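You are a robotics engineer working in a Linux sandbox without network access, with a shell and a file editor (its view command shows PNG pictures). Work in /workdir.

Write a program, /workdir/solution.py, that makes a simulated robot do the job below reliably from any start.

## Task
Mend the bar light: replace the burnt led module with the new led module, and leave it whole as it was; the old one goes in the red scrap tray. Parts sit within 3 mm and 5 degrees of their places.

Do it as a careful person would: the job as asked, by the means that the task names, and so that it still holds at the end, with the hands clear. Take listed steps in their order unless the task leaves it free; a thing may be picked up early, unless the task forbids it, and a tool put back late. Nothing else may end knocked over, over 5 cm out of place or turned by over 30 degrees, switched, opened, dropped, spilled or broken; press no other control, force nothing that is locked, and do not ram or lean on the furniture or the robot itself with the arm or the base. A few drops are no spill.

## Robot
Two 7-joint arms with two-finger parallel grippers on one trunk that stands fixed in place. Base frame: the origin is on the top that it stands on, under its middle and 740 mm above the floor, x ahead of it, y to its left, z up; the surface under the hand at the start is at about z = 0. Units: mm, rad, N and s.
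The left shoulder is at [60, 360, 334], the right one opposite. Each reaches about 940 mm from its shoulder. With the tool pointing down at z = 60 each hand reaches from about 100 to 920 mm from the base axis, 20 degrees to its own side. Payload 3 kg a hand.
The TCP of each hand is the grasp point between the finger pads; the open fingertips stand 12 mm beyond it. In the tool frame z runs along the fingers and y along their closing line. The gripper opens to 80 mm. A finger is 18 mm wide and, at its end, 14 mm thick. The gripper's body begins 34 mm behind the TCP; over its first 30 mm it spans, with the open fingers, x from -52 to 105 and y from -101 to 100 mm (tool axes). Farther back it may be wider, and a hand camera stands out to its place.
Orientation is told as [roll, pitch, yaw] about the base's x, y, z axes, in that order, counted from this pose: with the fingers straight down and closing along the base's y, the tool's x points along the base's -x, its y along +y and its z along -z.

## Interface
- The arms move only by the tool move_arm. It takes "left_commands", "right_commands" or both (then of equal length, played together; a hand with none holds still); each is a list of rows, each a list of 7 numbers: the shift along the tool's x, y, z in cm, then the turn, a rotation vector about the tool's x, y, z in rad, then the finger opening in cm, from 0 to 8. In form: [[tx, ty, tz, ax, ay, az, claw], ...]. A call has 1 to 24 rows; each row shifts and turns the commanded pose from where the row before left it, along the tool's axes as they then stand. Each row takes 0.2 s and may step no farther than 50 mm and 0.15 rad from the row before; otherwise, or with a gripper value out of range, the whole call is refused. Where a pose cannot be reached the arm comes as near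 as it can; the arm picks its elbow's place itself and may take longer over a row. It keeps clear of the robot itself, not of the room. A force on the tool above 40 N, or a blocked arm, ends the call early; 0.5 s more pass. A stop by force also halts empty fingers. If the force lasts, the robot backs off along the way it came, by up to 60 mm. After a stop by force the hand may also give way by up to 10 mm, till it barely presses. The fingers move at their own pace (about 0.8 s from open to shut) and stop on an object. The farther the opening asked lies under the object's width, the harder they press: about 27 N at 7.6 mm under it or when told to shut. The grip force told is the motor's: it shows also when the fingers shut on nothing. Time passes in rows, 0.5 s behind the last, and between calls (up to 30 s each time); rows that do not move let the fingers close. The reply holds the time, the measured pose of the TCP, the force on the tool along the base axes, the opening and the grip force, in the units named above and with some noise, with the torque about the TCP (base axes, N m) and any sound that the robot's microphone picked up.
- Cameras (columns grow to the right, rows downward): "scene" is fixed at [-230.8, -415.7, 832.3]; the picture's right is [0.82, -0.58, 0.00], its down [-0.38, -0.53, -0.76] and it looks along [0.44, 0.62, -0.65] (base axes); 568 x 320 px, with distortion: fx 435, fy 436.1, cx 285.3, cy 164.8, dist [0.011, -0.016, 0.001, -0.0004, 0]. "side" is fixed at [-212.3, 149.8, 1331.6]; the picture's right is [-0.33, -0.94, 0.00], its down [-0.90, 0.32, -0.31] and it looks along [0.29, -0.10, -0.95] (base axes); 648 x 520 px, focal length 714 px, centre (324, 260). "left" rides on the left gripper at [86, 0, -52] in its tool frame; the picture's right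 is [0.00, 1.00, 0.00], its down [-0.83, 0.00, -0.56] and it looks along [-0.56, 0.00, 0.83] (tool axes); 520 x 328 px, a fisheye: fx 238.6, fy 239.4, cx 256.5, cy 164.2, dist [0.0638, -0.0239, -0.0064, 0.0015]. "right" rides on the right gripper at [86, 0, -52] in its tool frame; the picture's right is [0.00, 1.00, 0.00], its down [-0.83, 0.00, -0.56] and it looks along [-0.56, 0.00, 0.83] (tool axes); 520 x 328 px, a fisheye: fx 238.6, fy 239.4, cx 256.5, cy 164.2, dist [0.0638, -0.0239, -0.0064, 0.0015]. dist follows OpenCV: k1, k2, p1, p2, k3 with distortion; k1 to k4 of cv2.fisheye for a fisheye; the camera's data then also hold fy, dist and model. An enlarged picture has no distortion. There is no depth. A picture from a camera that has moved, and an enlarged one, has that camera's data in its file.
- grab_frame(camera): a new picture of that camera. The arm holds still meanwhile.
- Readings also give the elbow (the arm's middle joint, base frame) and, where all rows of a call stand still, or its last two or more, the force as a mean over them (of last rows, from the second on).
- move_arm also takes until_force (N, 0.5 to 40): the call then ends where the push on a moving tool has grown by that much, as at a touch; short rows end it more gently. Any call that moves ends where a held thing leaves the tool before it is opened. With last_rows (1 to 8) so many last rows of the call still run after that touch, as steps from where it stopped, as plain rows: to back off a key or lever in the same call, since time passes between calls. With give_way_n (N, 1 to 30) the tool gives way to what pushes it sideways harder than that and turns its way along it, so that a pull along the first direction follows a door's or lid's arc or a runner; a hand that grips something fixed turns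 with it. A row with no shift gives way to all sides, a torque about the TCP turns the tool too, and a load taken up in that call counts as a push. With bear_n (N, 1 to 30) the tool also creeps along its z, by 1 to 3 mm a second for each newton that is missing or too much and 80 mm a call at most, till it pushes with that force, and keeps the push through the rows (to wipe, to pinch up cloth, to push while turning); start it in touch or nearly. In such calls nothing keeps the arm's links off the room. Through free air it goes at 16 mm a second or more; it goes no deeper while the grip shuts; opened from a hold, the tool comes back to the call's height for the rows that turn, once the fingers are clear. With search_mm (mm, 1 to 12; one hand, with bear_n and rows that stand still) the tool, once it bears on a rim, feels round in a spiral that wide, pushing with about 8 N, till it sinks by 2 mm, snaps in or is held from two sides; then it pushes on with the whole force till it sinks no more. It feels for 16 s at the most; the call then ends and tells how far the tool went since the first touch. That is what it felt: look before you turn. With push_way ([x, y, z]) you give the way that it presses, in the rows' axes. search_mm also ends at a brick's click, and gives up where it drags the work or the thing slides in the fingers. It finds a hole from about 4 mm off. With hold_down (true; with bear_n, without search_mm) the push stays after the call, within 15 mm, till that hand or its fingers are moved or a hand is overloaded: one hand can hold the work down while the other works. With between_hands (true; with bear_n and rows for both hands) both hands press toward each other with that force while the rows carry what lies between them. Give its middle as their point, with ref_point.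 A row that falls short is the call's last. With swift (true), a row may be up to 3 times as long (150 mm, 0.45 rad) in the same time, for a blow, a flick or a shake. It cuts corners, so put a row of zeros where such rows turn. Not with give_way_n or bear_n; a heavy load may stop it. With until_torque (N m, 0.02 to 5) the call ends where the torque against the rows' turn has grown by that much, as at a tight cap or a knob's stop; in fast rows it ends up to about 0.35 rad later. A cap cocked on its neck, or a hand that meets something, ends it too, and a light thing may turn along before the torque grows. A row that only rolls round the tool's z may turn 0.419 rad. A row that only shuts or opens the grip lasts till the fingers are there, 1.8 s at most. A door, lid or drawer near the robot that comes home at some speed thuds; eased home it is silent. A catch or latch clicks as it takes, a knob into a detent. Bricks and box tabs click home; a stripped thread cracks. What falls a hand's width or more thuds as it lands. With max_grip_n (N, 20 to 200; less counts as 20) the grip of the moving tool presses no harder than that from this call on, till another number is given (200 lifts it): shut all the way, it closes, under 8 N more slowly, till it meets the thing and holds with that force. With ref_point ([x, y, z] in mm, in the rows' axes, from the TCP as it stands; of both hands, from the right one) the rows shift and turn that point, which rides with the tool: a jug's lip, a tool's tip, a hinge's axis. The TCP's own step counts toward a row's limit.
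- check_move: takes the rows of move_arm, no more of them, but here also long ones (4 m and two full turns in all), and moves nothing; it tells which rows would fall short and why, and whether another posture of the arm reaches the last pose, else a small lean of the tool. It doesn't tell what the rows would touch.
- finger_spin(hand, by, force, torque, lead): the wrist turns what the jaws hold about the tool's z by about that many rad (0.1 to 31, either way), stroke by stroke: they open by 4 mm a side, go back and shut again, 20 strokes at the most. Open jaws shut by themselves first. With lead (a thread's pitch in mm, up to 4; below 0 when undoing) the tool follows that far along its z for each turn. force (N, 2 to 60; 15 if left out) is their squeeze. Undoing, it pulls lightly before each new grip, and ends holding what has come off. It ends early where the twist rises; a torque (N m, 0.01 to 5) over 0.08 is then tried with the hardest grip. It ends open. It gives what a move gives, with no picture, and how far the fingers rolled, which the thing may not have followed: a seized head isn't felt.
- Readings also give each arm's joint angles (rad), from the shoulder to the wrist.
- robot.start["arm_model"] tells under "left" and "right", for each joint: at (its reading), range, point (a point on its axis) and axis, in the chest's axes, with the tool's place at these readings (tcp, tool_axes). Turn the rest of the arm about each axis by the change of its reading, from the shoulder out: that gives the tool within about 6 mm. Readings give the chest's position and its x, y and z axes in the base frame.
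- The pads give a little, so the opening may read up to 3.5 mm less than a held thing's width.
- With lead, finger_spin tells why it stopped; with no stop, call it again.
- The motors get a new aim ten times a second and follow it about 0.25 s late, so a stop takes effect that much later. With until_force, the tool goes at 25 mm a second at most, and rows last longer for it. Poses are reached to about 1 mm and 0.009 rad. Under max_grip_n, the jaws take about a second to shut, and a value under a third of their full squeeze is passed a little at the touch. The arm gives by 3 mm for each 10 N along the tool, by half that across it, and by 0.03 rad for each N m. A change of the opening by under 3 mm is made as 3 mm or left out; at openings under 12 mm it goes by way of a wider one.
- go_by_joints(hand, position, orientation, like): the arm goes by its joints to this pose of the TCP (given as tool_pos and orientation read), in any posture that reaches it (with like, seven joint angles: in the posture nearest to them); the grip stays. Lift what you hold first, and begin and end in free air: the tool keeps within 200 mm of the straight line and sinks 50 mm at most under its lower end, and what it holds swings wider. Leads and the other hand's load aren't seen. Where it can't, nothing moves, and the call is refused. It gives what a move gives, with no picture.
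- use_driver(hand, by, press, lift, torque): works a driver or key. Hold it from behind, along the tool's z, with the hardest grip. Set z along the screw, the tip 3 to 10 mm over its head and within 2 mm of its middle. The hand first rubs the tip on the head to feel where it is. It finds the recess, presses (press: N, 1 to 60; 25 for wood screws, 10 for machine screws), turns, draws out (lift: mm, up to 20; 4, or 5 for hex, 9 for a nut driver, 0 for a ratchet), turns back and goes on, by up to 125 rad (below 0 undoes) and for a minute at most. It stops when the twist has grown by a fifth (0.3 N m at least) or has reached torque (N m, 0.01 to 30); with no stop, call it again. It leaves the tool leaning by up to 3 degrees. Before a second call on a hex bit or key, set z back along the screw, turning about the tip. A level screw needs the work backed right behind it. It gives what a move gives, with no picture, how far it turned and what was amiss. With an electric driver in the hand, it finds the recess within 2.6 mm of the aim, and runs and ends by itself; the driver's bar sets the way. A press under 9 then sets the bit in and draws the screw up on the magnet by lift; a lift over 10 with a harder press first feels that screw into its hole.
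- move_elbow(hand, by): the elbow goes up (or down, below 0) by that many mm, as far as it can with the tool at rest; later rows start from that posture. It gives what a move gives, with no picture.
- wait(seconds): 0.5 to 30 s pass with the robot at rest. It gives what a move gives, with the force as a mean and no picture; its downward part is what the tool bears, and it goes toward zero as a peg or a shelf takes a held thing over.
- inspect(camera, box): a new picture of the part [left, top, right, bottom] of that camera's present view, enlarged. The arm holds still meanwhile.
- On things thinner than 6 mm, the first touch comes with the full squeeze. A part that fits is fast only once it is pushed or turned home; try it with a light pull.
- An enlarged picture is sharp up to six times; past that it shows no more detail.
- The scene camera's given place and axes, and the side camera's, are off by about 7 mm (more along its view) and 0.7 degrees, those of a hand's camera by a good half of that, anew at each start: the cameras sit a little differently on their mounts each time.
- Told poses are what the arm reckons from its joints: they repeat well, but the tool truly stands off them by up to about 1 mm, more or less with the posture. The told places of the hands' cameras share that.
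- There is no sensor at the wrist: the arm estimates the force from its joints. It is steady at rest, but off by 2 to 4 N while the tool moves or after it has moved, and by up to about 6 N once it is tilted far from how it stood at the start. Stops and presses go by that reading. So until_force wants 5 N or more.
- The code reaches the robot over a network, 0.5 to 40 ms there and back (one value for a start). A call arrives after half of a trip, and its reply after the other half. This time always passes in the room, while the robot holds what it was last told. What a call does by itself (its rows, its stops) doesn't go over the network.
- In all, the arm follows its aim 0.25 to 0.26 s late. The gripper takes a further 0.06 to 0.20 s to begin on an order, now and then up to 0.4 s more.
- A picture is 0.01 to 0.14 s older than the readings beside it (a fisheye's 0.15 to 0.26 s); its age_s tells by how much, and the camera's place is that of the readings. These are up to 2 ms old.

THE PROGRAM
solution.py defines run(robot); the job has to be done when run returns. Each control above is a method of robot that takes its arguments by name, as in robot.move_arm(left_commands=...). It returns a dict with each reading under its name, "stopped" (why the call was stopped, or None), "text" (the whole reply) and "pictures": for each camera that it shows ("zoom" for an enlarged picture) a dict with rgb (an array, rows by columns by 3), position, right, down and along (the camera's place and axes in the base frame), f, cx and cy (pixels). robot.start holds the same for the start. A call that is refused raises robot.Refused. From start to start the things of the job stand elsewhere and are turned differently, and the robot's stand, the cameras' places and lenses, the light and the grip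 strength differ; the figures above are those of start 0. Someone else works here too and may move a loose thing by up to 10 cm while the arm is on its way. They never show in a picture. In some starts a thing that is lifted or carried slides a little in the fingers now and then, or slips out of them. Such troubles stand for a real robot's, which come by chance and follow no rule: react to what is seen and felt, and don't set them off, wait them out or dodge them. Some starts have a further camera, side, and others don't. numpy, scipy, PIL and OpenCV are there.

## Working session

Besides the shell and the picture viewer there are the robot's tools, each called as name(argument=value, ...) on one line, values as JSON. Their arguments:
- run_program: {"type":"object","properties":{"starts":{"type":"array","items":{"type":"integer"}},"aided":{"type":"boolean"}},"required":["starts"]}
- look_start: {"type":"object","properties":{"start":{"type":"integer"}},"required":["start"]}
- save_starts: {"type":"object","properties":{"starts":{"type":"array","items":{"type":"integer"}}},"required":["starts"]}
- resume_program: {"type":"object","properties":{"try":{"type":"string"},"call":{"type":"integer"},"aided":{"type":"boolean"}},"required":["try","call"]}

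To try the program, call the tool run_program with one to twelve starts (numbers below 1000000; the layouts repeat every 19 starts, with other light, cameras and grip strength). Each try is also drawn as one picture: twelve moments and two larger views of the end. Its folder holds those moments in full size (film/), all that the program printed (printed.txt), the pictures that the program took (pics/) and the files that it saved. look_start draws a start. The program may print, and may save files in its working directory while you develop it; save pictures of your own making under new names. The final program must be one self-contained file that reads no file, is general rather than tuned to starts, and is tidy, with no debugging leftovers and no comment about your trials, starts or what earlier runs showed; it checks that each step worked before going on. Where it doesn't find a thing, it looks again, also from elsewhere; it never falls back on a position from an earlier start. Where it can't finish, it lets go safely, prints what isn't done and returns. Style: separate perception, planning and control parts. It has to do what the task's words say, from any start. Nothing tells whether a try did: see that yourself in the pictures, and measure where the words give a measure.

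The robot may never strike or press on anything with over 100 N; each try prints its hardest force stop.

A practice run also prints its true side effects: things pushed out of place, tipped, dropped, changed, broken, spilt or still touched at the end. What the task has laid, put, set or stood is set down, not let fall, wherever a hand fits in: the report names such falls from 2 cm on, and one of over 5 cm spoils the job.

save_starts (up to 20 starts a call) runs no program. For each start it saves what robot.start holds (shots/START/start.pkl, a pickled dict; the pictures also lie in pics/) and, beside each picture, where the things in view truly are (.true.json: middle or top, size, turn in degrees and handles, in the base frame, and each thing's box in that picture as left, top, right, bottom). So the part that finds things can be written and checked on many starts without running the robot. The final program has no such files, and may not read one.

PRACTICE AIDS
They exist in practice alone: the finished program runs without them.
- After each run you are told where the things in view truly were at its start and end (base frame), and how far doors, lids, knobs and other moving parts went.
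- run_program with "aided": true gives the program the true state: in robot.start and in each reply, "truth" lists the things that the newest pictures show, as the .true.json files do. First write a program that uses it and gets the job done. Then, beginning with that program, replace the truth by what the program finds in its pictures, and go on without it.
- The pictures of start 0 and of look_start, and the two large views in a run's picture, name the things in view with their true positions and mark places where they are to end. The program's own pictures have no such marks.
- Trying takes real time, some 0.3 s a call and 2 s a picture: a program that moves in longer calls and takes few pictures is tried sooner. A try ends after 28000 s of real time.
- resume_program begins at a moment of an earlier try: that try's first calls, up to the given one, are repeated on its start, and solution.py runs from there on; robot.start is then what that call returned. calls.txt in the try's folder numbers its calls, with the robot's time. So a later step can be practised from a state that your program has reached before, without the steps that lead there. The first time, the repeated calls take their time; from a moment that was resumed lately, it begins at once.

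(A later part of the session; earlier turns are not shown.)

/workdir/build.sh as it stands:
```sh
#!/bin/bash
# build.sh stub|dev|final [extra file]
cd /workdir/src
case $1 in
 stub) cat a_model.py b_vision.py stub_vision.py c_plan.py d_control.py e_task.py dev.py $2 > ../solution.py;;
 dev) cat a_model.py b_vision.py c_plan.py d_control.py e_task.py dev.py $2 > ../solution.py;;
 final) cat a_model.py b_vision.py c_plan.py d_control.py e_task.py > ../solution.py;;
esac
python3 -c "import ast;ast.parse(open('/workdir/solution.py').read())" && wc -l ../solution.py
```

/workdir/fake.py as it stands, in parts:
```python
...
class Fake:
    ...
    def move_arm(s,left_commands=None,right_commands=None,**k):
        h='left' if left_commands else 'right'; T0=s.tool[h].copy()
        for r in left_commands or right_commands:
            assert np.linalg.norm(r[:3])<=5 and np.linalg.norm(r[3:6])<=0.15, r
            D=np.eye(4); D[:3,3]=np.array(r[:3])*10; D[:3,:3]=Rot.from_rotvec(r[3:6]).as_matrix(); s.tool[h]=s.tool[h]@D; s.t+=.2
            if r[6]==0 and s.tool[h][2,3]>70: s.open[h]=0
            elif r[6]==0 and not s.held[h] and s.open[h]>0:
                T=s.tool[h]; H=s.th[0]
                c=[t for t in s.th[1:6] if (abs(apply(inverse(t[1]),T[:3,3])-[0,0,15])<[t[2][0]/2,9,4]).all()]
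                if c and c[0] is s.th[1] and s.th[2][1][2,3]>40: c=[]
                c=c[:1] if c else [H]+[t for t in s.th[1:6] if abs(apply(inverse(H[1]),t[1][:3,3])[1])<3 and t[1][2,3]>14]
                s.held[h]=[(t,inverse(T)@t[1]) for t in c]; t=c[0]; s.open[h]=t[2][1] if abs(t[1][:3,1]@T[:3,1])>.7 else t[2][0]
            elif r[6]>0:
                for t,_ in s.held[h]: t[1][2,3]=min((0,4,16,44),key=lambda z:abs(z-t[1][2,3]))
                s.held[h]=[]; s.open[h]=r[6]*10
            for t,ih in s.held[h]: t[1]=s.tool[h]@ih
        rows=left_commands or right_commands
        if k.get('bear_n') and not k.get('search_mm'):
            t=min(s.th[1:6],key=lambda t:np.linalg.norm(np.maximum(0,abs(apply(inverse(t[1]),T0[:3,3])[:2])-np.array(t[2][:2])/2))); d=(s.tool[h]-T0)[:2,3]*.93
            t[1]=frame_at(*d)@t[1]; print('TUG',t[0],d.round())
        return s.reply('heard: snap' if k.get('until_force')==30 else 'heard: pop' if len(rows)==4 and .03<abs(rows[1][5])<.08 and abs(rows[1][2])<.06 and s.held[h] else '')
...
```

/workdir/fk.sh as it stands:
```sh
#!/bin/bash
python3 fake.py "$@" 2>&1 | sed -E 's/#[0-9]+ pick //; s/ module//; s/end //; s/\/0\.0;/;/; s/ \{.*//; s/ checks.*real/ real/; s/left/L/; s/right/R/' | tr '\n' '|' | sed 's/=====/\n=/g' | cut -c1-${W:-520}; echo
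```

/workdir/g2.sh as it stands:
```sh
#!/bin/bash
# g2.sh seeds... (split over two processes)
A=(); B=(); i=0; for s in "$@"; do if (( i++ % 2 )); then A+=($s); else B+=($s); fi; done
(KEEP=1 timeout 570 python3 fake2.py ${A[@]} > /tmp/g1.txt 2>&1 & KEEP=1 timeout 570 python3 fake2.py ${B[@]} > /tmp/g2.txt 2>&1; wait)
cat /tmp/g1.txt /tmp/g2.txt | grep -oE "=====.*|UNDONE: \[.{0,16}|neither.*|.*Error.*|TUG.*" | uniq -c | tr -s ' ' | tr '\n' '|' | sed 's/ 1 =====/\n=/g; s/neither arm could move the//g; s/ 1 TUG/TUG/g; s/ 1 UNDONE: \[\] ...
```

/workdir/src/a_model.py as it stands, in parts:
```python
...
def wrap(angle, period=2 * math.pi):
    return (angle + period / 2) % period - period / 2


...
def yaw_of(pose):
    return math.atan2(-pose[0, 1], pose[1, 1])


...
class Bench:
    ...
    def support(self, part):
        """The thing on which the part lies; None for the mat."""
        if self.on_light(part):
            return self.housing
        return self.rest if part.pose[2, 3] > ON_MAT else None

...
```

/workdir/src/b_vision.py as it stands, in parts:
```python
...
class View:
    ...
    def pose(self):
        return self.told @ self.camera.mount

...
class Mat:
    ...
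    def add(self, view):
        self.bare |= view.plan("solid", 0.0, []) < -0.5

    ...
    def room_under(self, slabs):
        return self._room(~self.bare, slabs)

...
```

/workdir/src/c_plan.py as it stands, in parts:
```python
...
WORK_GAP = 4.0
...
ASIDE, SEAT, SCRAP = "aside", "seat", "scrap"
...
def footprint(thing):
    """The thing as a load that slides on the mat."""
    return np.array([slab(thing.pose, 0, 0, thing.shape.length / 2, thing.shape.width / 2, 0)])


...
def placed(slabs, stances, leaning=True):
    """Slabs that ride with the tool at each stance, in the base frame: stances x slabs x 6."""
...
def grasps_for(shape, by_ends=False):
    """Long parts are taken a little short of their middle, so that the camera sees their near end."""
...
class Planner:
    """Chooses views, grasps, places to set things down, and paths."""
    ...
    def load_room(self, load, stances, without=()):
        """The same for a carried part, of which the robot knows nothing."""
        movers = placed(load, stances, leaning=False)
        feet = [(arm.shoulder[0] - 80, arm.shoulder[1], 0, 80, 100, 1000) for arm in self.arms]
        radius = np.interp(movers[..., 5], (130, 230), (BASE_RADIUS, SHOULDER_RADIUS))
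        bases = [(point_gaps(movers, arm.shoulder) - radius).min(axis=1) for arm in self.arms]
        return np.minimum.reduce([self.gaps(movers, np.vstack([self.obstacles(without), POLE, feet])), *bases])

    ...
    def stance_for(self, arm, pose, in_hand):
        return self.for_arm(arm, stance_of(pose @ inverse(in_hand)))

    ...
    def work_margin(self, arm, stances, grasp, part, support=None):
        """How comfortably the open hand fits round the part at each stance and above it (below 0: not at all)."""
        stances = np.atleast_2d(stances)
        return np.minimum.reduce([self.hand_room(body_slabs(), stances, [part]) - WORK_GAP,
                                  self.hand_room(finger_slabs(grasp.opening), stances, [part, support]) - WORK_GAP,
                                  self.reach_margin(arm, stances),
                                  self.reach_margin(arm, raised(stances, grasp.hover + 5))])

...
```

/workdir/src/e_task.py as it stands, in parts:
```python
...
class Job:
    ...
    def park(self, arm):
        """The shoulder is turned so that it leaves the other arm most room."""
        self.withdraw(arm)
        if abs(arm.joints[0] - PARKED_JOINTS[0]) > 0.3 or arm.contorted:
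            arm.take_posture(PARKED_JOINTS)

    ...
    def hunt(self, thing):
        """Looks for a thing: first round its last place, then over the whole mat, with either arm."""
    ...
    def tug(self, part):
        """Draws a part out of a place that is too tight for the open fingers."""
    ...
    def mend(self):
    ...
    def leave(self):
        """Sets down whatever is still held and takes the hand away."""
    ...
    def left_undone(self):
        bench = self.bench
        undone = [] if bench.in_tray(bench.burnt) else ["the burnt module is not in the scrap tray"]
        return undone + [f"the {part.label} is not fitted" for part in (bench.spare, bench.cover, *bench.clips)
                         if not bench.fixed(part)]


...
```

```bash
cd /workdir && sed -n 1,330p src/c_plan.py
```

```text
# ======================================================================
# Planning
# ======================================================================
# A slab is (x, y, yaw, half length, half width, z): z is the top of an
# obstacle, and the underside of something that the arm moves.

FINGER_ROOM = 8.0       # the play on each side of a part as the fingers come and go
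TRAVEL_GAP = 8.0
WORK_GAP = 4.0
HOVER = 25.0
EMPTY_TRAVEL = 80.0     # empty fingers travel above everything that lies on the mat
LONGEST_DRAG = 38.0
FINGERTIP = 12.0        # beyond the TCP
SEARCH_EFFORT = 4000
STANCE_SCALE = np.array([1, 1, 1, 110, 110])
REFUSAL_SCALE = np.array([1, 1, 0.7, 60, 200])
REFUSAL_RADIUS = 14.0   # round a stance that the robot has said it can't take
ROUTE_TRIES = 7

SHOULDER_HEIGHT = 333.0
WRIST_HEIGHT = 207.0    # over the TCP
WRIST_OFFSET = 88.0
FOLDED_ARM = 215.0      # shoulder to wrist with the elbow bent all the way
STRETCHED_ARM = 715.0
BASE_RADIUS = 80.0
SHOULDER_RADIUS = 135.0
BASE_ROOM = 100.0       # between the hand's body and the axis of the other arm's base
SHOULDER_ROOM = 192.0   # between the wrist and the other arm's shoulder
HAND_BODY = np.array([(0, 0, 0, 25, 101, 55), (-34, 0, 0, 86, 20, 55)], float)
POLE = (-25.0, 0.0, 0.0, 75.0, 48.0, 1000.0)
POLE_CORE = np.array([-40.0, 0.0, 0.0, 68.0, 30.0, 1000.0])

ASIDE, SEAT, SCRAP = "aside", "seat", "scrap"


@dataclass
class Goal:
    """Where a part is to go; if aside, then maybe for a taker (arm, grasp) to carry it on."""
    kind: str
    taker: tuple = None


def slab(pose, x, y, half_length, half_width, z):
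    centre = apply(pose, [x, y, 0.0])
    return centre[0], centre[1], yaw_of(pose), half_length, half_width, pose[2, 3] + z


def outline(thing):
    return slab(thing.pose, 0, 0, thing.shape.length / 2, thing.shape.width / 2, thing.shape.height)


def footprint(thing):
    """The thing as a load that slides on the mat."""
    return np.array([slab(thing.pose, 0, 0, thing.shape.length / 2, thing.shape.width / 2, 0)])


def side_gaps(a, b):
    """How far apart two slabs are in plan view (below 0: they overlap); broadcasts."""
    dx, dy = b[..., 0] - a[..., 0], b[..., 1] - a[..., 1]
    cos, sin = abs(np.cos(a[..., 2] - b[..., 2])), abs(np.sin(a[..., 2] - b[..., 2]))
    gap = -np.inf
    for own, other in ((a, b), (b, a)):
        c, s = np.cos(own[..., 2]), np.sin(own[..., 2])
        along = abs(dx * c + dy * s) - own[..., 3] - other[..., 3] * cos - other[..., 4] * sin
        across = abs(dy * c - dx * s) - own[..., 4] - other[..., 3] * sin - other[..., 4] * cos
        gap = np.maximum(gap, np.maximum(along, across))
    return gap


def point_gaps(slabs, point):
    """How far a point is from each slab in plan view."""
    dx, dy = point[0] - slabs[..., 0], point[1] - slabs[..., 1]
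    cos, sin = np.cos(slabs[..., 2]), np.sin(slabs[..., 2])
    return np.hypot(np.maximum(0, abs(dx * cos + dy * sin) - slabs[..., 3]),
                    np.maximum(0, abs(dy * cos - dx * sin) - slabs[..., 4]))


def body_slabs():
    """The hand's body, its front box, the camera and the wrist in the upright frame."""
    return np.array([(0, 0, 0, 26, 101, 34), (40, 0, 0, 13, 22, 40), (-91, 0, 0, 8, 15, 45),
                     (-91, 0, 0, 20, 15, 54), (0, 0, 0, 33, 101, 50), (0, 0, 0, 90, 90, 105)], float)


def finger_slabs(opening):
    return np.array([row for side in (1, -1) for row in (
        (0, side * (opening / 2 + 7), 0, 9, 7, -12), (0, side * (opening / 2 + 13), 0, 11, 13, 8))], float)


def hand_slabs(opening):
    return np.vstack([body_slabs(), finger_slabs(opening)])


def part_slab(shape, in_hand):
    """The held part as a slab that stays level when the tool leans as it did at the grip."""
    pose = FINGERS_DOWN @ in_hand
    level = frame_at(pitch=stance_of(inverse(in_hand))[4]) @ pose
    return np.array([slab(level, 0, 0, shape.length / 2, shape.width / 2, 0)])


def placed(slabs, stances, leaning=True):
    """Slabs that ride with the tool at each stance, in the base frame: stances x slabs x 6."""
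    q = np.atleast_2d(stances)[:, None, :]
    cos, sin = np.cos(q[..., 3]), np.sin(q[..., 3])
    lean = q[..., 4] * leaning
    x = slabs[:, 0] * np.cos(lean) + slabs[:, 5] * np.sin(lean)
    z = slabs[:, 5] * np.cos(lean) - slabs[:, 0] * np.sin(lean) - slabs[:, 3] * abs(np.sin(lean))
    return np.stack(np.broadcast_arrays(
        q[..., 0] + cos * x - sin * slabs[:, 1], q[..., 1] + sin * x + cos * slabs[:, 1],
        q[..., 3] + slabs[:, 2], slabs[:, 3], slabs[:, 4], q[..., 2] + z), axis=-1)


@dataclass(frozen=True)
class Grasp:
    """Where the tool holds a part: turn 0 or pi is across it, else by its ends."""
    shape: Shape
    shift: float
    turn: float
    lean: float = 0.0
    awkwardness: float = 0.0

    @property
    def span(self):
        return self.shape.width if abs(math.sin(self.turn)) < 0.5 else self.shape.length

    @property
    def opening(self):
        return min(80.0, self.span + 2 * FINGER_ROOM)

    @property
    def hover(self):
        return max(HOVER, self.shape.height - self.shape.grip_height + 24)

    @property
    def in_hand(self):
        height = self.shape.grip_height + 7 * abs(self.lean)
        return inverse(frame_at(z=height, yaw=self.turn) @ frame_at(self.shift, pitch=self.lean) @ FINGERS_DOWN)


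def grasps_for(shape, by_ends=False):
    """Long parts are taken a little short of their middle, so that the camera sees their near end."""
    shifts = {CLIP: (0,), MODULE: (0, -12, 12, -20, 20)}.get(shape, (-18, -28, -38))
    leans = (0.0, -0.15) if shape is COVER else (0.0, -0.12, -0.2, -0.3)
    grasps = [Grasp(shape, shift, turn, lean, 100 * rank - 800 * lean)
              for lean in leans for rank, shift in enumerate(shifts) for turn in (0.0, math.pi)]
    if by_ends and shape.length < 60:
        grasps += [Grasp(shape, shift, turn, lean, 50 + 25 * abs(shift) - 800 * lean)
                   for lean in leans for shift in (0, -8, 8) for turn in (math.pi / 2, -math.pi / 2)]
    return grasps


class Planner:
    """Chooses views, grasps, places to set things down, and paths."""

    def __init__(self, bench, mat, arms):
        self.bench, self.mat, self.arms = bench, mat, arms
        self.refusals = {arm: [] for arm in arms}
        self.failures = Counter()       # of each (arm, grasp)
        self.urgency = 0                # how often no way has been found for the present move
        self.cover_ground = None        # where the cover is to lie while the light is open

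    @property
    def daring(self):
        """How much of the usual gap the hand may do without."""
        return min(WORK_GAP - 1, 1.5 * self.urgency)

    def forget_refusals(self):
        for refused in self.refusals.values():
            refused.clear()

    # ---- obstacles

    def obstacles(self, without=()):
        bench, slabs = self.bench, []
        if bench.housing.pose is not None and bench.housing not in without:
            pose = bench.housing.pose
            slabs.append(slab(pose, 0, 0, HOUSING.length / 2, HOUSING.width / 2, BED_TOP + MODULE.height))
            for end in (1, -1):
                slabs.append(slab(pose, end * PEG_X, 0, 12, HOUSING.width / 2, BLOCK_TOP))
                slabs.append(slab(pose, end * PEG_X, 0, 4, 4, HOUSING.height))
        if bench.tray.pose is not None:
            half_length, half_width = TRAY.length / 2, TRAY.width / 2
            for side in (1, -1):
                slabs.append(slab(bench.tray.pose, side * (half_length - 3), 0, 3, half_width, TRAY.height))
                slabs.append(slab(bench.tray.pose, 0, side * (half_width - 3), half_length, 3, TRAY.height))
        for thing in (*bench.parts, bench.rest):
            hidden = thing.seated and bench.housing in without
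            if thing.pose is not None and not hidden and thing not in without and not thing.carried:
                slabs.append(outline(thing))
        return np.array(slabs, float).reshape(-1, 6)

    def leaflet_gaps(self, movers):
        """The leaflet leans back, so at each height its face lies elsewhere."""
        height = np.clip(movers[..., 5], 0, LEAFLET.height)
        if self.bench.leaflet.pose is None:
            return movers[..., 5] - LEAFLET.height
        pose = self.bench.leaflet.pose
        front = height * LEAFLET_LEAN
        middle = front / 2
        section = np.stack(np.broadcast_arrays(
            pose[0, 3] + pose[0, 1] * middle, pose[1, 3] + pose[1, 1] * middle, yaw_of(pose),
            LEAFLET.length / 2 + 10, (LEAFLET.width - front) / 2), axis=-1)
        return np.maximum(side_gaps(movers, section), movers[..., 5] - LEAFLET.height - 10) - 2

    def gaps(self, movers, fixed):
        gaps = self.leaflet_gaps(movers)
        if len(fixed):
            a = movers[:, :, None, :]
            gaps = np.minimum(gaps, np.maximum(side_gaps(a, fixed), a[..., 5] - fixed[:, 5]).min(axis=2))
        return gaps.min(axis=1)

    def hand_room(self, slabs, stances, without=()):
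        """The least gap between these slabs of the hand and the room, for each stance."""
        return self.gaps(placed(slabs, stances), self.obstacles(without))

    def load_room(self, load, stances, without=()):
        """The same for a carried part, of which the robot knows nothing."""
        movers = placed(load, stances, leaning=False)
        feet = [(arm.shoulder[0] - 80, arm.shoulder[1], 0, 80, 100, 1000) for arm in self.arms]
        radius = np.interp(movers[..., 5], (130, 230), (BASE_RADIUS, SHOULDER_RADIUS))
        bases = [(point_gaps(movers, arm.shoulder) - radius).min(axis=1) for arm in self.arms]
        return np.minimum.reduce([self.gaps(movers, np.vstack([self.obstacles(without), POLE, feet])), *bases])

    # ---- reach

    @staticmethod
    def for_arm(arm, stances):
        """The same stances with the yaw wound so that it lies within the wrist's range."""
        stances = np.array(stances, float)
        heading = np.arctan2(stances[..., 1] - arm.shoulder[1], stances[..., 0] - arm.shoulder[0])
        middle = heading - arm.side * math.pi / 4
        stances[..., 3] = middle + wrap(stances[..., 3] - middle)
        return stances

    def other_base(self, arm):
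        return next(other for other in self.arms if other is not arm).shoulder

    def reach_margin(self, arm, stances):
        """A rough measure in mm of how easily the arm takes each stance (below 0: it can't)."""
        q = np.atleast_2d(stances)
        wrist = q[:, :2] + WRIST_HEIGHT * np.sin(q[:, 4:]) * np.stack([np.cos(q[:, 3]), np.sin(q[:, 3])], axis=-1)
        rise = q[:, 2] + WRIST_HEIGHT * np.cos(q[:, 4]) - SHOULDER_HEIGHT
        offset, other = wrist - arm.shoulder, self.other_base(arm)
        length = np.hypot(np.hypot(*offset.T) - WRIST_OFFSET, rise)
        twist = abs(q[:, 3] - np.arctan2(offset[:, 1], offset[:, 0]) + arm.side * math.pi / 4)
        neighbour = np.hypot(np.hypot(*(wrist - other).T), np.minimum(0, rise)) - np.clip(rise, 0, 80)
        body = placed(HAND_BODY, q)
        refusals = [np.linalg.norm((q - refused) * REFUSAL_SCALE, axis=1) - REFUSAL_RADIUS
                    for refused in self.refusals[arm]]
        return np.minimum.reduce([length - FOLDED_ARM, STRETCHED_ARM - length, (2.7 - twist) * 100,
                                  neighbour - SHOULDER_ROOM, point_gaps(body, other).min(axis=1) - BASE_ROOM,
                                  side_gaps(body, POLE_CORE).min(axis=1), *refusals])

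    # ---- paths

    def roadmap(self, arm, start, goal):
        """Stances to travel by: the two ends, stances above and behind them, and a coarse grid."""
        near = [end + [-back * math.cos(end[3]), -back * math.sin(end[3]), rise, 0, 0]
                for end in (start, goal) for back in (0, 60) for rise in (0, 12, 25, 40, 60, 100, 180)]
        yaws = np.append(np.arange(-5, 6) * 0.7, [start[3], goal[3]])
        yaws = yaws[(yaws > min(start[3], goal[3]) - 0.8) & (yaws < max(start[3], goal[3]) + 0.8)]
        grid = np.stack(np.meshgrid(np.arange(150.0, 400, 55), np.arange(-420.0, 421, 70), [70.0, 110, 170, 290],
                                    yaws, [goal[4] if arm.held else 0.0]), axis=-1).reshape(-1, 5)
        return np.vstack([start, goal, near[1:14], near[15:], grid]), 28

    def search_path(self, arm, start, goal, spare_reach):
        """The shortest clear way through the roadmap; empty fingers keep high, a load keeps low."""
        hand = hand_slabs(max(arm.opening, arm.claw))
        load = None if arm.held is None else part_slab(arm.held.shape, arm.in_hand)
        end_reach = self.reach_margin(arm, [start, goal])

        def room(stances):
            from_ends = np.linalg.norm(stances[:, None, :3] - [start[:3], goal[:3]], axis=-1)
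            wanted = np.minimum(spare_reach, (end_reach - 1 + np.maximum(0, from_ends - 60) / 4).min(axis=1))
            gaps = [self.reach_margin(arm, stances) - wanted, self.hand_room(hand, stances) - WORK_GAP + self.daring]
            if load is not None:
                gaps.append(self.load_room(load, stances) - TRAVEL_GAP)
            return np.minimum.reduce(gaps)

        def passable(a, b):
            if np.allclose(a[[0, 1, 3, 4]], b[[0, 1, 3, 4]]):
                return self.reach_margin(arm, [a, b]).min() >= min(0.0, end_reach.min() - 1)
            return room(np.linspace(a, b, 2 + int(np.linalg.norm((b - a) * STANCE_SCALE) / 10))).min() >= 0

        nodes, near_count = self.roadmap(arm, start, goal)
        usable = (np.arange(len(nodes)) < near_count) | (room(nodes) >= 0)
        nodes = nodes[usable]
        to_goal = np.linalg.norm((nodes - goal) * STANCE_SCALE, axis=1)
        parents, queue = {}, [(0.0, 0.0, 0, 0)]
        for _ in range(SEARCH_EFFORT):
            while queue and queue[0][2] in parents:
                heapq.heappop(queue)
            if not queue:
                break
            _, cost, node, parent = heapq.heappop(queue)
            if not passable(nodes[parent], nodes[node]):
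                continue
            parents[node] = parent
            if node == 1:
                path = []
                while node:
                    path.insert(0, nodes[node])
                    node = parents[node]
                return path
            length = np.linalg.norm((nodes - nodes[node]) * STANCE_SCALE, axis=1)
            sideways = np.hypot(*(nodes - nodes[node])[:, :2].T)
            low, high = np.minimum(nodes[:, 2], nodes[node, 2]), np.maximum(nodes[:, 2], nodes[node, 2])
            total = cost + 10 + length + sideways * (high / 150 if arm.held else 2.0 * (low < EMPTY_TRAVEL))
            for other in np.flatnonzero((length < 170) | (np.arange(len(nodes)) < near_count) | (node < near_count)):
                heapq.heappush(queue, (total[other] + 1.5 * to_goal[other], total[other], other, node))
        return None

    def route(self, arm, goal, then=()):
        """A path to the goal that the robot itself also finds clear, or None."""
        for _ in range(ROUTE_TRIES):
            path = self.search_path(arm, arm.stance, goal, 30.0) or self.search_path(arm, arm.stance, goal, 0.0)
            refused = [] if path is None else arm.refused_stances(path + list(then))
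            if not refused:
                return path
            self.refusals[arm] += refused
            if any(np.linalg.norm((end - stance) * REFUSAL_SCALE) < REFUSAL_RADIUS
                   for end in (goal, *then) for stance in refused):
                return None
        self.refusals[arm].append(goal)
        return None

    # ---- where to look from

    def survey_stances(self, arm):
```

```bash
cd /workdir && sed -n 331,640p src/c_plan.py
```

```text
        spots = [(330, 330, 2.1), (230, 60, 1.6), (300, -150, 1.7), (380, 420, 1.6), (300, 0, 2.6), (200, -60, 0.3)]
        return [self.for_arm(arm, [x, arm.side * y, 300, -arm.side * yaw, 0]) for x, y, yaw in spots]

    def stances_facing(self, arm, point, height):
        """Stances at that height, all round a point, from which the camera has it in plain view."""
        yaws = np.arange(-12, 12) * math.pi / 12
        for slope in (0.6, 0.85, 1.1):
            back = (height + 52 - point[2]) * slope - 86
            stances = self.for_arm(arm, np.stack(np.broadcast_arrays(
                point[0] - back * np.cos(yaws), point[1] - back * np.sin(yaws), height, yaws, 0.0), axis=-1))
            stances = stances[(self.hand_room(hand_slabs(80), stances) > TRAVEL_GAP + 10)
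                              & (self.reach_margin(arm, stances) > 10)]
            if len(stances):
                break
        return stances

    def lookouts(self, arm, point, height, count):
        """Stances that face a point from different sides, the nearest first."""
        for rise in (0, 80, 160):
            stances = self.stances_facing(arm, point, height + rise)
            if len(stances):
                break
        chosen = []
        for stance in sorted(stances, key=lambda q: np.linalg.norm((q - arm.stance) * [1, 1, 1, 100, 0])):
            if len(chosen) < count and all(abs(wrap(stance[3] - q[3])) > 0.9 for q in chosen):
                chosen.append(stance)
        return chosen

    def calibration_stances(self, arm):
        """Views of the light from two heights and from sides far apart."""
        centre = self.bench.housing.pose[:3, 3]
        chosen = self.lookouts(arm, centre, 230, 1)
        for height in (130, 170, 230, 300):
            stances = self.stances_facing(arm, centre, height)
            if len(stances) and np.ptp(stances[:, 3]) > 1.5:
                middle = (stances[:, 3].min() + stances[:, 3].max()) / 2
                return chosen + [stances[np.argmin(abs(stances[:, 3] - middle - turn))] for turn in (-1.3, 0, 1.3)]
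        return chosen + self.lookouts(arm, centre, 170, 3)

    def hover_for(self, arm, target):
        """The least height over the target at which the held part may be moved sideways."""
        load = part_slab(arm.held.shape, arm.in_hand)
        for height in range(int(HOVER), 90, 3):
            if self.load_room(load, raised(target, height))[0] > TRAVEL_GAP + 2:
                return float(height)
        return 90.0

    def peeks(self, arm, target):
        """Stances from which the camera sees past the held part to its seat: (ahead, aside, up, turn) off it."""
        offsets = {CLIP: [(20, 0, 0, 0), (0, 0, 22, 0), (0, 30, 0, 0), (0, -30, 0, 0)],
                   COVER: [(0, side * aside, 0, side * turn) for aside, turn in ((70, 0), (55, 0), (0, 0.6), (0, 0.4))
                           for side in (1, -1)]}.get(arm.held.shape, [(0, 0, 0, 0), (15, 0, 10, 0)])
        above = raised(target, self.hover_for(arm, target))
        stances = np.array([above + [*apply(frame_at(yaw=target[3]), offset[:3]), offset[3], 0] for offset in offsets])
        load = part_slab(arm.held.shape, arm.in_hand)
        margin = np.minimum.reduce([self.reach_margin(arm, stances), self.load_room(load, stances) - TRAVEL_GAP,
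                                    self.hand_room(hand_slabs(arm.opening), stances) - WORK_GAP])
        return [stances[i] for i in np.argsort(margin < 2, kind="stable") if margin[i] > 0][:4] or [above]

    # ---- grasps

    def stance_for(self, arm, pose, in_hand):
        return self.for_arm(arm, stance_of(pose @ inverse(in_hand)))

    def stances_over(self, arm, spots, z, in_hand):
        """The stances that put the held part on spots (x, y, yaw) at height z."""
        q = stance_of(frame_at(z=z) @ inverse(in_hand))
        cos, sin = np.cos(spots[:, 2]), np.sin(spots[:, 2])
        return self.for_arm(arm, np.stack(np.broadcast_arrays(
            spots[:, 0] + cos * q[0] - sin * q[1], spots[:, 1] + sin * q[0] + cos * q[1],
            q[2], spots[:, 2] + q[3], q[4]), axis=-1))

    def work_margin(self, arm, stances, grasp, part, support=None):
        """How comfortably the open hand fits round the part at each stance and above it (below 0: not at all)."""
        stances = np.atleast_2d(stances)
        return np.minimum.reduce([self.hand_room(body_slabs(), stances, [part]) - WORK_GAP,
                                  self.hand_room(finger_slabs(grasp.opening), stances, [part, support]) - WORK_GAP,
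                                  self.reach_margin(arm, stances),
                                  self.reach_margin(arm, raised(stances, grasp.hover + 5))])

    @staticmethod
    def stance_cost(arm, stances, margin):
        heading = np.arctan2(stances[..., 1] - arm.shoulder[1], stances[..., 0] - arm.shoulder[0])
        return (4 * np.maximum(0, 25 - margin) + 30 * np.maximum(0, 6 - margin)
                + 40 * np.maximum(0, abs(stances[..., 3] - heading) - 1.2))

    def transfers(self, part, goal, working):
        """(arm, grasp, goal) for moving the part, the easiest first; then ways with a stop on the mat."""
        support = self.bench.support(part)
        for direct in (True, False):
            ways = []
            for arm in self.arms:
                for grasp in grasps_for(part.shape, by_ends=not direct and not part.seated):
                    origin = self.stance_for(arm, part.pose, grasp.in_hand)
                    margin = self.work_margin(arm, origin, grasp, part, support)[0]
                    if margin > -self.daring:
                        cost = (self.stance_cost(arm, origin, margin) + grasp.awkwardness
                                + 100 * (arm is not working) + 150 * self.failures[arm, grasp])
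                        ways.append((cost, arm, grasp, origin))
            stages = [goal] if direct else [Goal(ASIDE, taker) for taker in self.takers(part, goal)]
            plans = []
            for cost, arm, grasp, origin in sorted(ways, key=lambda way: way[0]):
                if len(plans) >= 4 and cost > min(plan[0] for plan in plans):
                    break
                for stage in stages:
                    places = self.places(arm, part, stage, grasp, grasp.in_hand, origin)
                    if places:
                        plans.append((cost + places[0][0], arm, grasp, stage))
            for _, arm, grasp, stage in sorted(plans, key=lambda plan: plan[0])[:4]:
                yield arm, grasp, stage

    def takers(self, part, goal):
        """The best (arm, grasp) for bringing the part to its goal, if it could be picked up at will."""
        ways = []
        for arm in self.arms if goal.kind != ASIDE else ():
            for grasp in grasps_for(part.shape):
                places = self.places(arm, part, goal, grasp, grasp.in_hand, None)
                if places:
                    ways.append((places[0][0] + grasp.awkwardness, arm, grasp))
        return [way[1:] for way in sorted(ways, key=lambda way: way[0])[:3]]

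    # ---- places

    def places(self, arm, part, goal, grasp, in_hand, origin):
        """(cost, pose) of the best ways to set the part down at its goal."""
        if goal.kind == SEAT:
            return self.seat_places(arm, part, grasp, in_hand)
        if goal.kind == SCRAP:
            return self.tray_places(arm, part, grasp, in_hand)
        return self.free_places(arm, part, grasp, in_hand, origin, goal.taker)

    def seat_places(self, arm, part, grasp, in_hand):
        """The cover and the module also fit the other way round, which is the second choice."""
        places = []
        for turn in (0.0,) if part.shape is CLIP else (0.0, math.pi):
            pose = self.bench.housing.pose @ part.seat @ frame_at(yaw=turn)
            stance = self.stance_for(arm, pose, in_hand)
            margin = self.work_margin(arm, stance, grasp, part, self.bench.housing)[0]
            if margin > -2:
                places.append((self.stance_cost(arm, stance, margin) + 400 * (turn > 0), pose))
        return sorted(places, key=lambda place: place[0])

    @staticmethod
    def best_places(spots, z, cost, count=3):
        places = []
        for i in np.argsort(cost):
            if len(places) == count or not np.isfinite(cost[i]):
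                break
            if all(np.hypot(*(spots[i, :2] - pose[:2, 3])) + 60 * abs(wrap(spots[i, 2] - yaw_of(pose))) > 35
                   for _, pose in places):
                places.append((cost[i], frame_at(spots[i, 0], spots[i, 1], z, spots[i, 2])))
        return places

    def tray_places(self, arm, part, grasp, in_hand):
        tray = self.bench.tray.pose
        grid = np.array([(x, y, 0) for x in range(-40, 41, 8) for y in range(-24, 25, 4)], float)
        spots = np.array([(*point[:2], yaw_of(tray) + turn) for point in apply(tray, grid)
                          for turn in np.arange(-6, 6) * math.pi / 6])
        z = tray[2, 3] + TRAY_FLOOR
        stances = self.stances_over(arm, spots, z, in_hand)
        margin = np.minimum(self.work_margin(arm, stances, grasp, part),
                            self.load_room(part_slab(part.shape, in_hand), stances, [part]) - WORK_GAP)
        margin = np.minimum(margin, self.reach_margin(arm, raised(stances, TRAY.height + 10)))
        cost = self.stance_cost(arm, stances, margin) + np.hypot(*(spots[:, :2] - tray[:2, 3]).T)
        return self.best_places(spots, z, np.where(margin > (-1 if part.carried else 2), cost, np.inf))

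    def free_places(self, arm, part, grasp, in_hand, origin, taker=None):
        """Bare mat near the origin, out of the way of all other work."""
        shape = part.shape
        spots = np.stack(np.meshgrid(np.arange(30, 400, 12.0), np.arange(-420, 421, 12.0),
                                     np.arange(-12, 12) * math.pi / 12), axis=-1).reshape(-1, 3)
        spots = spots[self.mat.room_at(spots[:, :2]) > shape.width / 2 + 10]
        stances = self.stances_over(arm, spots, 0.0, in_hand)
        load = part_slab(shape, in_hand)
        keep = self.reach_margin(arm, raised(stances, 70)) > 12
        keep[keep] = side_gaps(placed(load, stances[keep], False), self.finger_zones(part)).min(axis=1) > 0
        low = np.vstack([load, finger_slabs(grasp.opening)[::2]])
        keep[keep] = self.mat.room_under(placed(low, stances[keep], False)).min(axis=1) > 8
        spots, stances = spots[keep], stances[keep]
        if not len(spots):
            return []
        margin = np.minimum.reduce([
            self.work_margin(arm, stances, grasp, None if part.seated else part) - 4,
            self.load_room(load, stances, [part]) - 14,
            side_gaps(placed(load, stances, False), self.finger_zones(part)).min(axis=1) + 6,
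            self.mat.room_from_strangers(placed(body_slabs()[:3], stances)).min(axis=1)])
        if taker is not None:
            next_arm, next_grasp = taker
            next_stances = self.stances_over(next_arm, spots, 0.0, next_grasp.in_hand)
            margin = np.minimum(margin, self.work_margin(next_arm, next_stances, next_grasp, part) - 8)
        cramped = np.maximum(0, 70 - self.reach_margin(arm, stances)) + np.maximum(0, 140 - stances[:, 0])
        cost = (self.stance_cost(arm, stances, margin) + 2.5 * cramped
                + 0.5 * np.hypot(*(stances[:, :2] - origin[:2]).T) + 30 * abs(stances[:, 3] - origin[3]))
        if shape is CLIP and self.cover_ground is not None:
            cost += 500 * (side_gaps(placed(load, stances, False)[:, 0], self.cover_ground) < 33)
        return self.best_places(spots, 0.0, np.where(margin > 0, cost, np.inf))

    def keep_ground_for_cover(self):
        """The cover needs most room, so its place is chosen before the clips are given theirs."""
        cover = self.bench.cover
        for arm, grasp, _ in islice(self.transfers(cover, Goal(ASIDE), None), 1):
            origin = self.stance_for(arm, cover.pose, grasp.in_hand)
            pose = self.free_places(arm, cover, grasp, grasp.in_hand, origin)[0][1]
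            self.cover_ground = np.array(outline(replace(cover, pose=pose)))

    def finger_zones(self, part):
        """Ground that the fingers need beside the other things."""
        bench = self.bench
        zones = [slab(bench.housing.pose, 0, 0, HOUSING.length / 2 + 10, HOUSING.width / 2 + 28, 0), outline(bench.tray)]
        for other in bench.parts:
            if other is not part and not other.seated and other.pose is not None:
                ends = 30 if other is bench.spare else 8
                zones.append(slab(other.pose, 0, 0, other.shape.length / 2 + ends, other.shape.width / 2 + 32, 0))
        return np.array(zones)

    def neighbours(self, part):
        """The loose parts that lie so near the part, the light or the cover's ground that they may hinder."""
        bench = self.bench
        others = [other for other in bench.loose if other in bench.parts and other is not part and not bench.in_tray(other)]
        needed = [outline(part), outline(bench.housing)]
        if part is bench.cover and part.seated and self.cover_ground is not None:
            needed.append(self.cover_ground)
        gaps = {other: side_gaps(np.array(outline(other)), np.array(needed)).min() for other in others}
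        return sorted((other for other in others if gaps[other] < 30), key=gaps.get)

    # ---- making room

    def open_shifts(self, part):
        """Ways along the mat to where the part is easier to take, the best first."""
        shifts = np.array([(way * math.cos(heading), way * math.sin(heading), 0, 0, 0)
                           for way in (20, 40, 65, 90) for heading in np.arange(24) * math.pi / 12])
        ground = footprint(part)
        least = min(WORK_GAP, self.load_room(ground, np.zeros(5), [part])[0] - 1)
        free = np.all([self.load_room(ground, share * shifts, [part]) > least for share in np.linspace(0.1, 1, 7)], axis=0)
        shifts = np.vstack([np.zeros(5), shifts[free & (self.mat.room_under(placed(ground, shifts))[:, 0] > 0)]])
        ease = np.max([self.work_margin(arm, self.stance_for(arm, part.pose, grasp.in_hand) + shifts, grasp, part)
                       for arm in self.arms for grasp in grasps_for(part.shape)], axis=0)
        gain = np.minimum(ease, 18) - ease[0] - 0.05 * np.hypot(*shifts[:, :2].T)
        return [shifts[i] for i in np.argsort(-gain) if gain[i] > 5]

    def tugs(self, part):
        """(arm, stance, shift) for drawing a part into the open with the shut fingertips on its top."""
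        shape, hand = part.shape, hand_slabs(0.0)
        spots = [(along * (shape.length / 2 - 12), 0, shape.height + FINGERTIP) for along in (0, -0.6, 0.6)]
        presses = np.array([(*point, turn * math.pi / 12, lean) for point in apply(part.pose, spots)
                            for turn in range(24) for lean in (0.0, -0.15, -0.3)])
        awkwardness = np.hypot(*(presses[:, :2] - part.pose[:2, 3]).T) / 10 - 25 * presses[:, 4]
        for shift in self.open_shifts(part):
            for arm in self.arms:
                stances = self.for_arm(arm, presses)
                way = [stances + share * shift for share in (0, 0.3, 0.6, 1)]
                margin = np.min([self.hand_room(hand, q, [part]) - WORK_GAP for q in way]
                                + [self.reach_margin(arm, raised(q, rise)) for q in way for rise in (0, HOVER)], axis=0)
                best = np.argmin(np.where(margin > -self.daring, self.stance_cost(arm, stances, margin) + 8 * awkwardness, np.inf))
                if margin[best] > -self.daring:
                    yield arm, stances[best], shift

    def light_margins(self, shifts):
        """For each shift of the housing, how well the worst of its seats can be reached."""
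        bench = self.bench
        seats = [(part.shape, part.seat) for part in (*bench.clips, bench.cover)]
        if not bench.spare.seated:
            slots = [module_seat(slot) for slot in (-1, 0, 1)] if bench.spare.seat is None else [bench.spare.seat]
            seats += [(MODULE, seat) for seat in slots]
        worst = np.inf
        for shape, seat in seats:
            best = -np.inf
            for arm in self.arms:
                for grasp in grasps_for(shape):
                    if grasp.lean == 0 or shape is CLIP:
                        stances = self.stance_for(arm, bench.housing.pose @ seat, grasp.in_hand) + shifts
                        best = np.maximum(best, np.minimum.reduce([
                            self.hand_room(hand_slabs(grasp.opening), stances, [bench.housing]) - WORK_GAP,
                            self.reach_margin(arm, stances), self.reach_margin(arm, raised(stances, grasp.hover + 5))]))
            worst = np.minimum(worst, best)
        return worst

    def better_shift(self, dragged):
        """None if all seats are reached well enough, else the least shift of the housing that helps."""
        housing, wanted = self.bench.housing, WORK_GAP + 6 * self.urgency
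        now = self.light_margins(np.zeros((1, 5)))[0]
        if now >= wanted:
            return None
        steps = np.arange(-60, 61, 4.0)
        shifts = np.array([(x, y, 0, 0, 0) for x in steps for y in steps])
        shifts = shifts[np.hypot(*(dragged + shifts[:, :2]).T) <= LONGEST_DRAG]
        shifts = shifts[self.load_room(footprint(housing), shifts, [housing]) > TRAVEL_GAP]
        if not len(shifts):
            return None
        margins = np.minimum(self.light_margins(shifts), wanted + 8)
        best = np.argmax(margins - 0.1 * np.hypot(*shifts[:, :2].T))
        return shifts[best] if margins[best] > now + 3 else None

    def drags(self, shift):
        """(arm, part, grasp) for sliding the light by its cover or by an end, the easiest first."""
        housing, cover = self.bench.housing, self.bench.cover
        handles = [(housing, Grasp(HOUSING, end * PEG_X, turn, lean, 200 - 800 * lean))
                   for end in (1, -1) for turn in (0.0, math.pi) for lean in (0.0, -0.15)]
        if cover.seated:
            handles += [(cover, Grasp(COVER, along, turn, 0.0, 2 * abs(along)))
                        for along in range(-60, 61, 15) for turn in (0.0, math.pi)]
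        ways = []
        for arm in self.arms:
            for part, grasp in handles:
                stance = self.stance_for(arm, part.pose, grasp.in_hand)
                margin = self.work_margin(arm, [stance, stance + shift], grasp, part, housing).min()
                if margin > 0:
                    ways.append((self.stance_cost(arm, stance, margin) + grasp.awkwardness, arm, part, grasp))
        return [way[1:] for way in sorted(ways, key=lambda way: way[0])[:4]]
```

```bash
cd /workdir && head -c 1500 /tmp/g1.txt; sed -i 's/if r\[6\]==0 and s.tool\[h\]\[2,3\]>70: s.open\[h\]=0/if r[6]==0 and not s.held[h] and k.get("max_grip_n")==20 and s.tool[h][2,3]>70: s.open[h]=0/' fake.py && time W=330 ./fk.sh 0 1
```

```text
===== 101
#62 pick right end clip g0/0.0/0.0; Setback: the end clip slipped out of the fingers
#73 hunt end clip
#81 pick right end clip g0/0.0/0.0; Setback: the end clip slipped out of the fingers
#90 hunt end clip
#98 pick right end clip g0/0.0/0.0; Setback: the end clip slipped out of the fingers
#107 hunt end clip
#115 pick right end clip g0/0.0/0.0; Setback: the end clip slipped out of the fingers
#124 hunt end clip
#132 pick right end clip g0/0.0/0.0; Setback: the end clip slipped out of the fingers
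#141 hunt end clip
#149 pick right end clip g0/0.0/0.0; Setback: the end clip slipped out of the fingers
#158 hunt end clip
#166 pick right end clip g0/0.0/0.0; Setback: the end clip slipped out of the fingers
#175 hunt end clip
#183 pick right end clip g0/0.0/0.0; Setback: the end clip slipped out of the fingers
#192 hunt end clip
#200 pick right end clip g0/0.0/0.0; Setback: the end clip slipped out of the fingers
#209 hunt end clip
#217 pick right end clip g0/0.0/0.0; Setback: the end clip slipped out of the fingers
#226 hunt end clip
#234 pick right end clip g0/0.0/0.0; Setback: the end clip slipped out of the fingers
#243 hunt end clip
#251 pick right end clip g0/0.0/0.0; Setback: the end clip slipped out of the fingers
#260 hunt end clip
#268 pick right end clip g0/0.0/0.0; Setback: the end clip slipped out of the fingers
#277 hunt end clip
#285 pick right end clip g0/0.0/0.0; Setback: the end clip slipped out of the fingers
#294 hunt end clip
#302 pick right end clip 
= 0|L clip g0/0.0; aside|R clip g0/0.0; aside|R cover g-18/3.1; aside|slot 0|L burnt g0/0.0; scrap|R new g0/3.1; seat|R cover g-18/3.1; seat|L clip g0/0.0; seat|R clip g0/0.0; seat|UNDONE: []|calls 242 real 9 cpu 8|
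= 1|L clip g0/0.0; aside|R clip g0/0.0; aside|L cover g-18/0.0; aside|slot 0|L burnt g-12/0.0; scrap|R new g0/3.1/-0.12; aside*|L new g0/0.0; seat|L cover g-18/0.0; seat|L clip g0/0.0; seat|R clip g0/0.0; seat|UNDONE: []|calls 268 real 15 cpu 23|

real	0m24.917s
user	0m21.322s
sys	0m1.899s
```

```bash
cd /workdir && time ./g2.sh $(seq 100 123)
```

```text
= 101| 1  end clip|OK|
= 103|OK|
= 105| 1  cover|TUG glare frame [-16. 58.]| 1  cover| 1  end clip|OK|
= 107|OK|
= 109| 7  end clip| 1 UNDONE: ['the end clip is|
= 111|OK|
= 113|OK|
= 115|OK|
= 117| 1  cover|TUG glare frame [-58. 16.]| 1  cover| 1  end clip|TUG end clip [60. 0.]| 1  end clip|OK|
= 119| 1  cover|TUG glare frame [-58. 16.]| 1  cover| 1  end clip|TUG end clip [-59. 59.]| 1  end clip|OK|
= 121|OK|
= 123| 1  end clip|OK|
= 100|OK|
= 102| 1  end clip|OK|
= 104| 1  end clip|TUG end clip [-81. -22.]| 2  end clip|OK|
= 106| 1  end clip|TUG end clip [19. 32.]| 1  end clip|OK|
= 108| 1  end clip|TUG end clip [-72. 42.]| 1  end clip|OK|
= 110| 1  end clip|TUG end clip [10. 36.]| 1  end clip|OK|
= 112| 1  cover|TUG glare frame [-0. 60.]| 1  cover| 1  end clip|TUG end clip [-58. -16.]| 1  end clip|OK|
= 114| 1  cover|TUG glare frame [-32. 19.]| 1  cover| 1  end clip|TUG end clip [-43. -43.]| 1  end clip|OK|
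= 116|OK|
= 118|OK|
= 120| 1  end clip|TUG end clip [-43. -43.]| 2  end clip|TUG end clip [ -0. -60.]| 1  end clip|OK|
= 122| 1  end clip|TUG end clip [-26. 26.]| 1  end clip|OK|
77
real	3m52.028s
user	6m20.917s
sys	0m15.990s
```

```bash
cd /workdir && cat > src/x_tug2.py <<'EOF'


def _forced(self, part):
    shifts = np.array([(way * math.cos(heading), way * math.sin(heading), 0, 0, 0)
                       for way in (40, 65) for heading in np.arange(24) * math.pi / 12])
    ground = footprint(part)
    least = min(WORK_GAP, self.load_room(ground, np.zeros(5), [part])[0] - 1)
    free = np.all([self.load_room(ground, share * shifts, [part]) > least for share in np.linspace(0.1, 1, 7)], axis=0)
    shifts = shifts[free & (self.mat.room_under(placed(ground, shifts))[:, 0] > 0)]
    ease = np.max([self.work_margin(arm, self.stance_for(arm, part.pose, grasp.in_hand) + shifts, grasp, part)
                   for arm in self.arms for grasp in grasps_for(part.shape)], axis=0)
    return [shifts[i] for i in np.argsort(-np.minimum(ease, 18) - np.random.default_rng(1).uniform(0, 1, len(ease)))]


def MAIN(job):
    done = set(); tr = job.transfer
    Planner.open_shifts = _forced
    def transfer(part, goal):
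        if goal.kind == SEAT and job.bench.support(part) is None and id(part) not in done:
            done.add(id(part)); p0 = part.pose.copy()
            print("TUG", part.label, "want", np.round(_forced(job.planner, part)[0][:2]), "yaw", round(math.degrees(yaw_of(p0))))
            job.park(job.working); job.tug(part); print("  believed", np.round((part.pose - p0)[:2, 3], 1))
            job.hunt(part); print("  seen", np.round((part.pose - p0)[:3, 3], 1), "turn", round(math.degrees(wrap(yaw_of(part.pose) - yaw_of(p0)))))
        return tr(part, goal)
    job.transfer = transfer
    job.mend(); job.leave(); print("UNDONE:", job.left_undone())
EOF
./build.sh dev x_tug2.py
```

```text
2275 ../solution.py
```

run_program(starts=[76,77], aided=true)

```text
start 76: the program ran to its end; ended at 417 s after 315 calls; force stops 1, the hardest at 40 N; side effects: none; picture: runs/039_start76/film.png
truly, at the start (base frame, mm): bar light housing middle [241.0, 62.0, 26.0], turned -73.0 degrees; led module middle [218.0, 242.0, 17.0], turned -71.0 degrees; glare frame middle [241.0, 62.0, 25.0], turned -73.0 degrees; opal diffuser middle [241.0, 62.0, 36.0], turned -73.0 degrees; end clip middle [211.0, 160.0, 52.0], turned -73.0 degrees; end clip middle [272.0, -37.0, 52.0], turned -73.0 degrees; scrap top [230.0, -290.0, 4.0], turned -90.0 degrees; black antistatic tote middle [500.0, 440.0, 28.0], turned -91.0 degrees; leaflet middle [447.0, 95.0, 133.0], turned -93.0 degrees; price list book middle [500.0, -410.0, 8.0], turned -94.0 degrees
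truly, at the end (base frame, mm): bar light housing middle [242.0, 62.0, 26.0], turned -73.0 degrees; led module middle [242.0, 62.0, 21.0], turned -73.0 degrees; glare frame middle [242.0, 62.0, 25.0], turned -73.0 degrees; opal diffuser middle [242.0, 62.0, 36.0], turned -73.0 degrees; end clip middle [211.0, 160.0, 52.0], turned -72.0 degrees; end clip middle [272.0, -36.0, 52.0], turned -72.0 degrees; burnt led module middle [232.0, -281.0, 9.0], turned -150.0 degrees; scrap top [230.0, -290.0, 4.0], turned -90.0 degrees; cream tape roll middle [300.0, -700.0, 24.0], turned -90.0 degrees; boxed spare lens middle [140.0, -825.0, 20.0], turned -84.0 degrees; boxed suction cups middle [220.0, -940.0, 17.0], turned -87.0 degrees; black antistatic tote middle [500.0, -780.0, 28.0], turned -85.0 degrees; price list book middle [500.0, 810.0, 8.0], turned -96.0 degrees
#48 pick left end clip g0/0.0/0.0; aside
#69 pick right end clip g0/0.0/0.0; aside
#94 pick right cover g-18/3.1/0.0; aside
#116 pick left burnt module g0/0.0/0.0; scrap
#141 pick right new module g0/3.1/0.0; seat
TUG cover want [-20.  35.] yaw -60
  #180 STOP tug/wipe: stopped in row 11 (right hand): the arm was blocked (hand on something outside); the comma
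  believed [-8.9 16.3]
#181 hunt cover
  seen [-9.7 18.3  0. ] turn 0
#189 pick right cover g-18/3.1/0.0; seat
TUG end clip want [-63. -17.] yaw -75
  #221 STOP tug/wipe: stopped in row 8 (right hand): the force on the tool passed its limit at 40 N (the reading
  believed [-3.4 -2.1]
#222 hunt end clip
  seen [-1.6 -1.6  0. ] turn 0
#230 pick left end clip g0/0.0/0.0; seat
TUG end clip want [ 0. 40.] yaw 0
  believed [ 0.2 40.6]
#276 hunt end clip
  seen [ 0.3 39.   0. ] turn 0
#284 pick right end clip g0/0.0/0.0; seat
UNDONE: []
calls 315 checks 63 failed 0 pics 56 t 416.8 real 294 cpu 21

start 77: the program ran to its end; ended at 886 s after 673 calls; force stops 0; side effects: none; picture: runs/039_start77/film.png
truly, at the start (base frame, mm): bar light housing middle [159.0, -108.0, 26.0], turned -45.0 degrees; led module middle [143.0, 205.0, 17.0], turned -75.0 degrees; glare frame middle [159.0, -108.0, 25.0], turned -45.0 degrees; opal diffuser middle [159.0, -108.0, 36.0], turned -45.0 degrees; end clip middle [85.0, -36.0, 52.0], turned -45.0 degrees; end clip middle [232.0, -181.0, 52.0], turned -45.0 degrees; scrap top [230.0, -390.0, 4.0], turned -90.0 degrees; leaflet middle [447.0, -38.0, 133.0], turned -103.0 degrees; price list book middle [500.0, -510.0, 8.0], turned -94.0 degrees; red scrap tray middle [230.0, -390.0, 15.0], turned -90.0 degrees; black antistatic tote middle [500.0, 340.0, 28.0], turned -91.0 degrees; cream tape roll middle [300.0, -800.0, 24.0], turned -90.0 degrees
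truly, at the end (base frame, mm): led module middle [390.0, 409.0, 5.0], turned -135.0 degrees; glare frame middle [222.0, -24.0, 9.0], turned -45.0 degrees; opal diffuser middle [222.0, -24.0, 20.0], turned -45.0 degrees; end clip middle [258.0, 156.0, 8.0], turned -45.0 degrees; end clip middle [307.0, 83.0, 8.0], turned -15.0 degrees; burnt led module middle [235.0, -390.0, 9.0], turned 180.0 degrees; scrap top [230.0, -390.0, 4.0], turned -90.0 degrees; cream tape roll middle [300.0, -800.0, 24.0], turned -90.0 degrees; price list book middle [500.0, 710.0, 8.0], turned -96.0 degrees; boxed spare lens middle [140.0, -925.0, 20.0], turned -84.0 degrees; black antistatic tote middle [500.0, -880.0, 28.0], turned -85.0 degrees
ick left new module g-12/0.0/0.0; Setback: the fingers did not get hold of the new module
#389 hunt new module
#397 pick left new module g-12/3.1/0.0; Setback: the fingers did not get hold of the new module
#403 hunt new module
#411 pick left new module g0/0.0/-0.12; Setback: the fingers did not get hold of the new module
#417 hunt new module
#425 pick left new module g0/3.1/-0.12; Setback: the fingers did not get hold of the new module
#431 hunt new module
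#439 pick left new module g0/0.0/0.0; Setback: the fingers did not get hold of the new module
#450 hunt new module
#458 pick left new module g0/3.1/0.0; Setback: the fingers did not get hold of the new module
#464 hunt new module
#473 pick left new module g-20/3.1/0.0; Setback: the fingers did not get hold of the new module
#479 hunt new module
#487 pick left new module g-20/0.0/0.0; Setback: the fingers did not get hold of the new module
#493 hunt new module
#501 pick left new module g12/0.0/-0.12; Setback: the fingers did not get hold of the new module
#507 hunt new module
#515 pick left new module g12/3.1/-0.12; Setback: the fingers did not get hold of the new module
#521 hunt new module
#529 pick left new module g12/0.0/0.0; Setback: the fingers did not get hold of the new module
#535 hunt new module
#543 pick left new module g12/3.1/0.0; Setback: the fingers did not get hold of the new module
#549 hunt new module
#558 pick left new module g-12/0.0/-0.12; Setback: the fingers did not get hold of the new module
#564 hunt new module
#572 pick left new module g-12/3.1/-0.12; Setback: the fingers did not get hold of the new module
#578 hunt new module
#586 pick left new module g20/0.0/0.0; Setback: the fingers did not get hold of the new module
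#597 hunt new module
#605 pick left new module g20/3.1/0.0; Setback: the fingers did not get hold of the new module
#611 hunt new module
#620 pick left new module g-12/0.0/0.0; Setback: the fingers did not get hold of the new module
#626 hunt new module
#634 pick left new module g-12/3.1/0.0; Setback: the fingers did not get hold of the new module
#640 hunt new module
#648 pick left new module g0/0.0/-0.2; Setback: the fingers did not get hold of the new module
#654 hunt new module
#662 pick left new module g0/3.1/-0.2; Setback: the fingers did not get hold of the new module
UNDONE: ['the new module is not fitted', 'the cover is not fitted', 'the end clip is not fitted', 'the end clip is not fitted']
calls 673 checks 169 failed 0 pics 133 t 886.3 real 680 cpu 90
```

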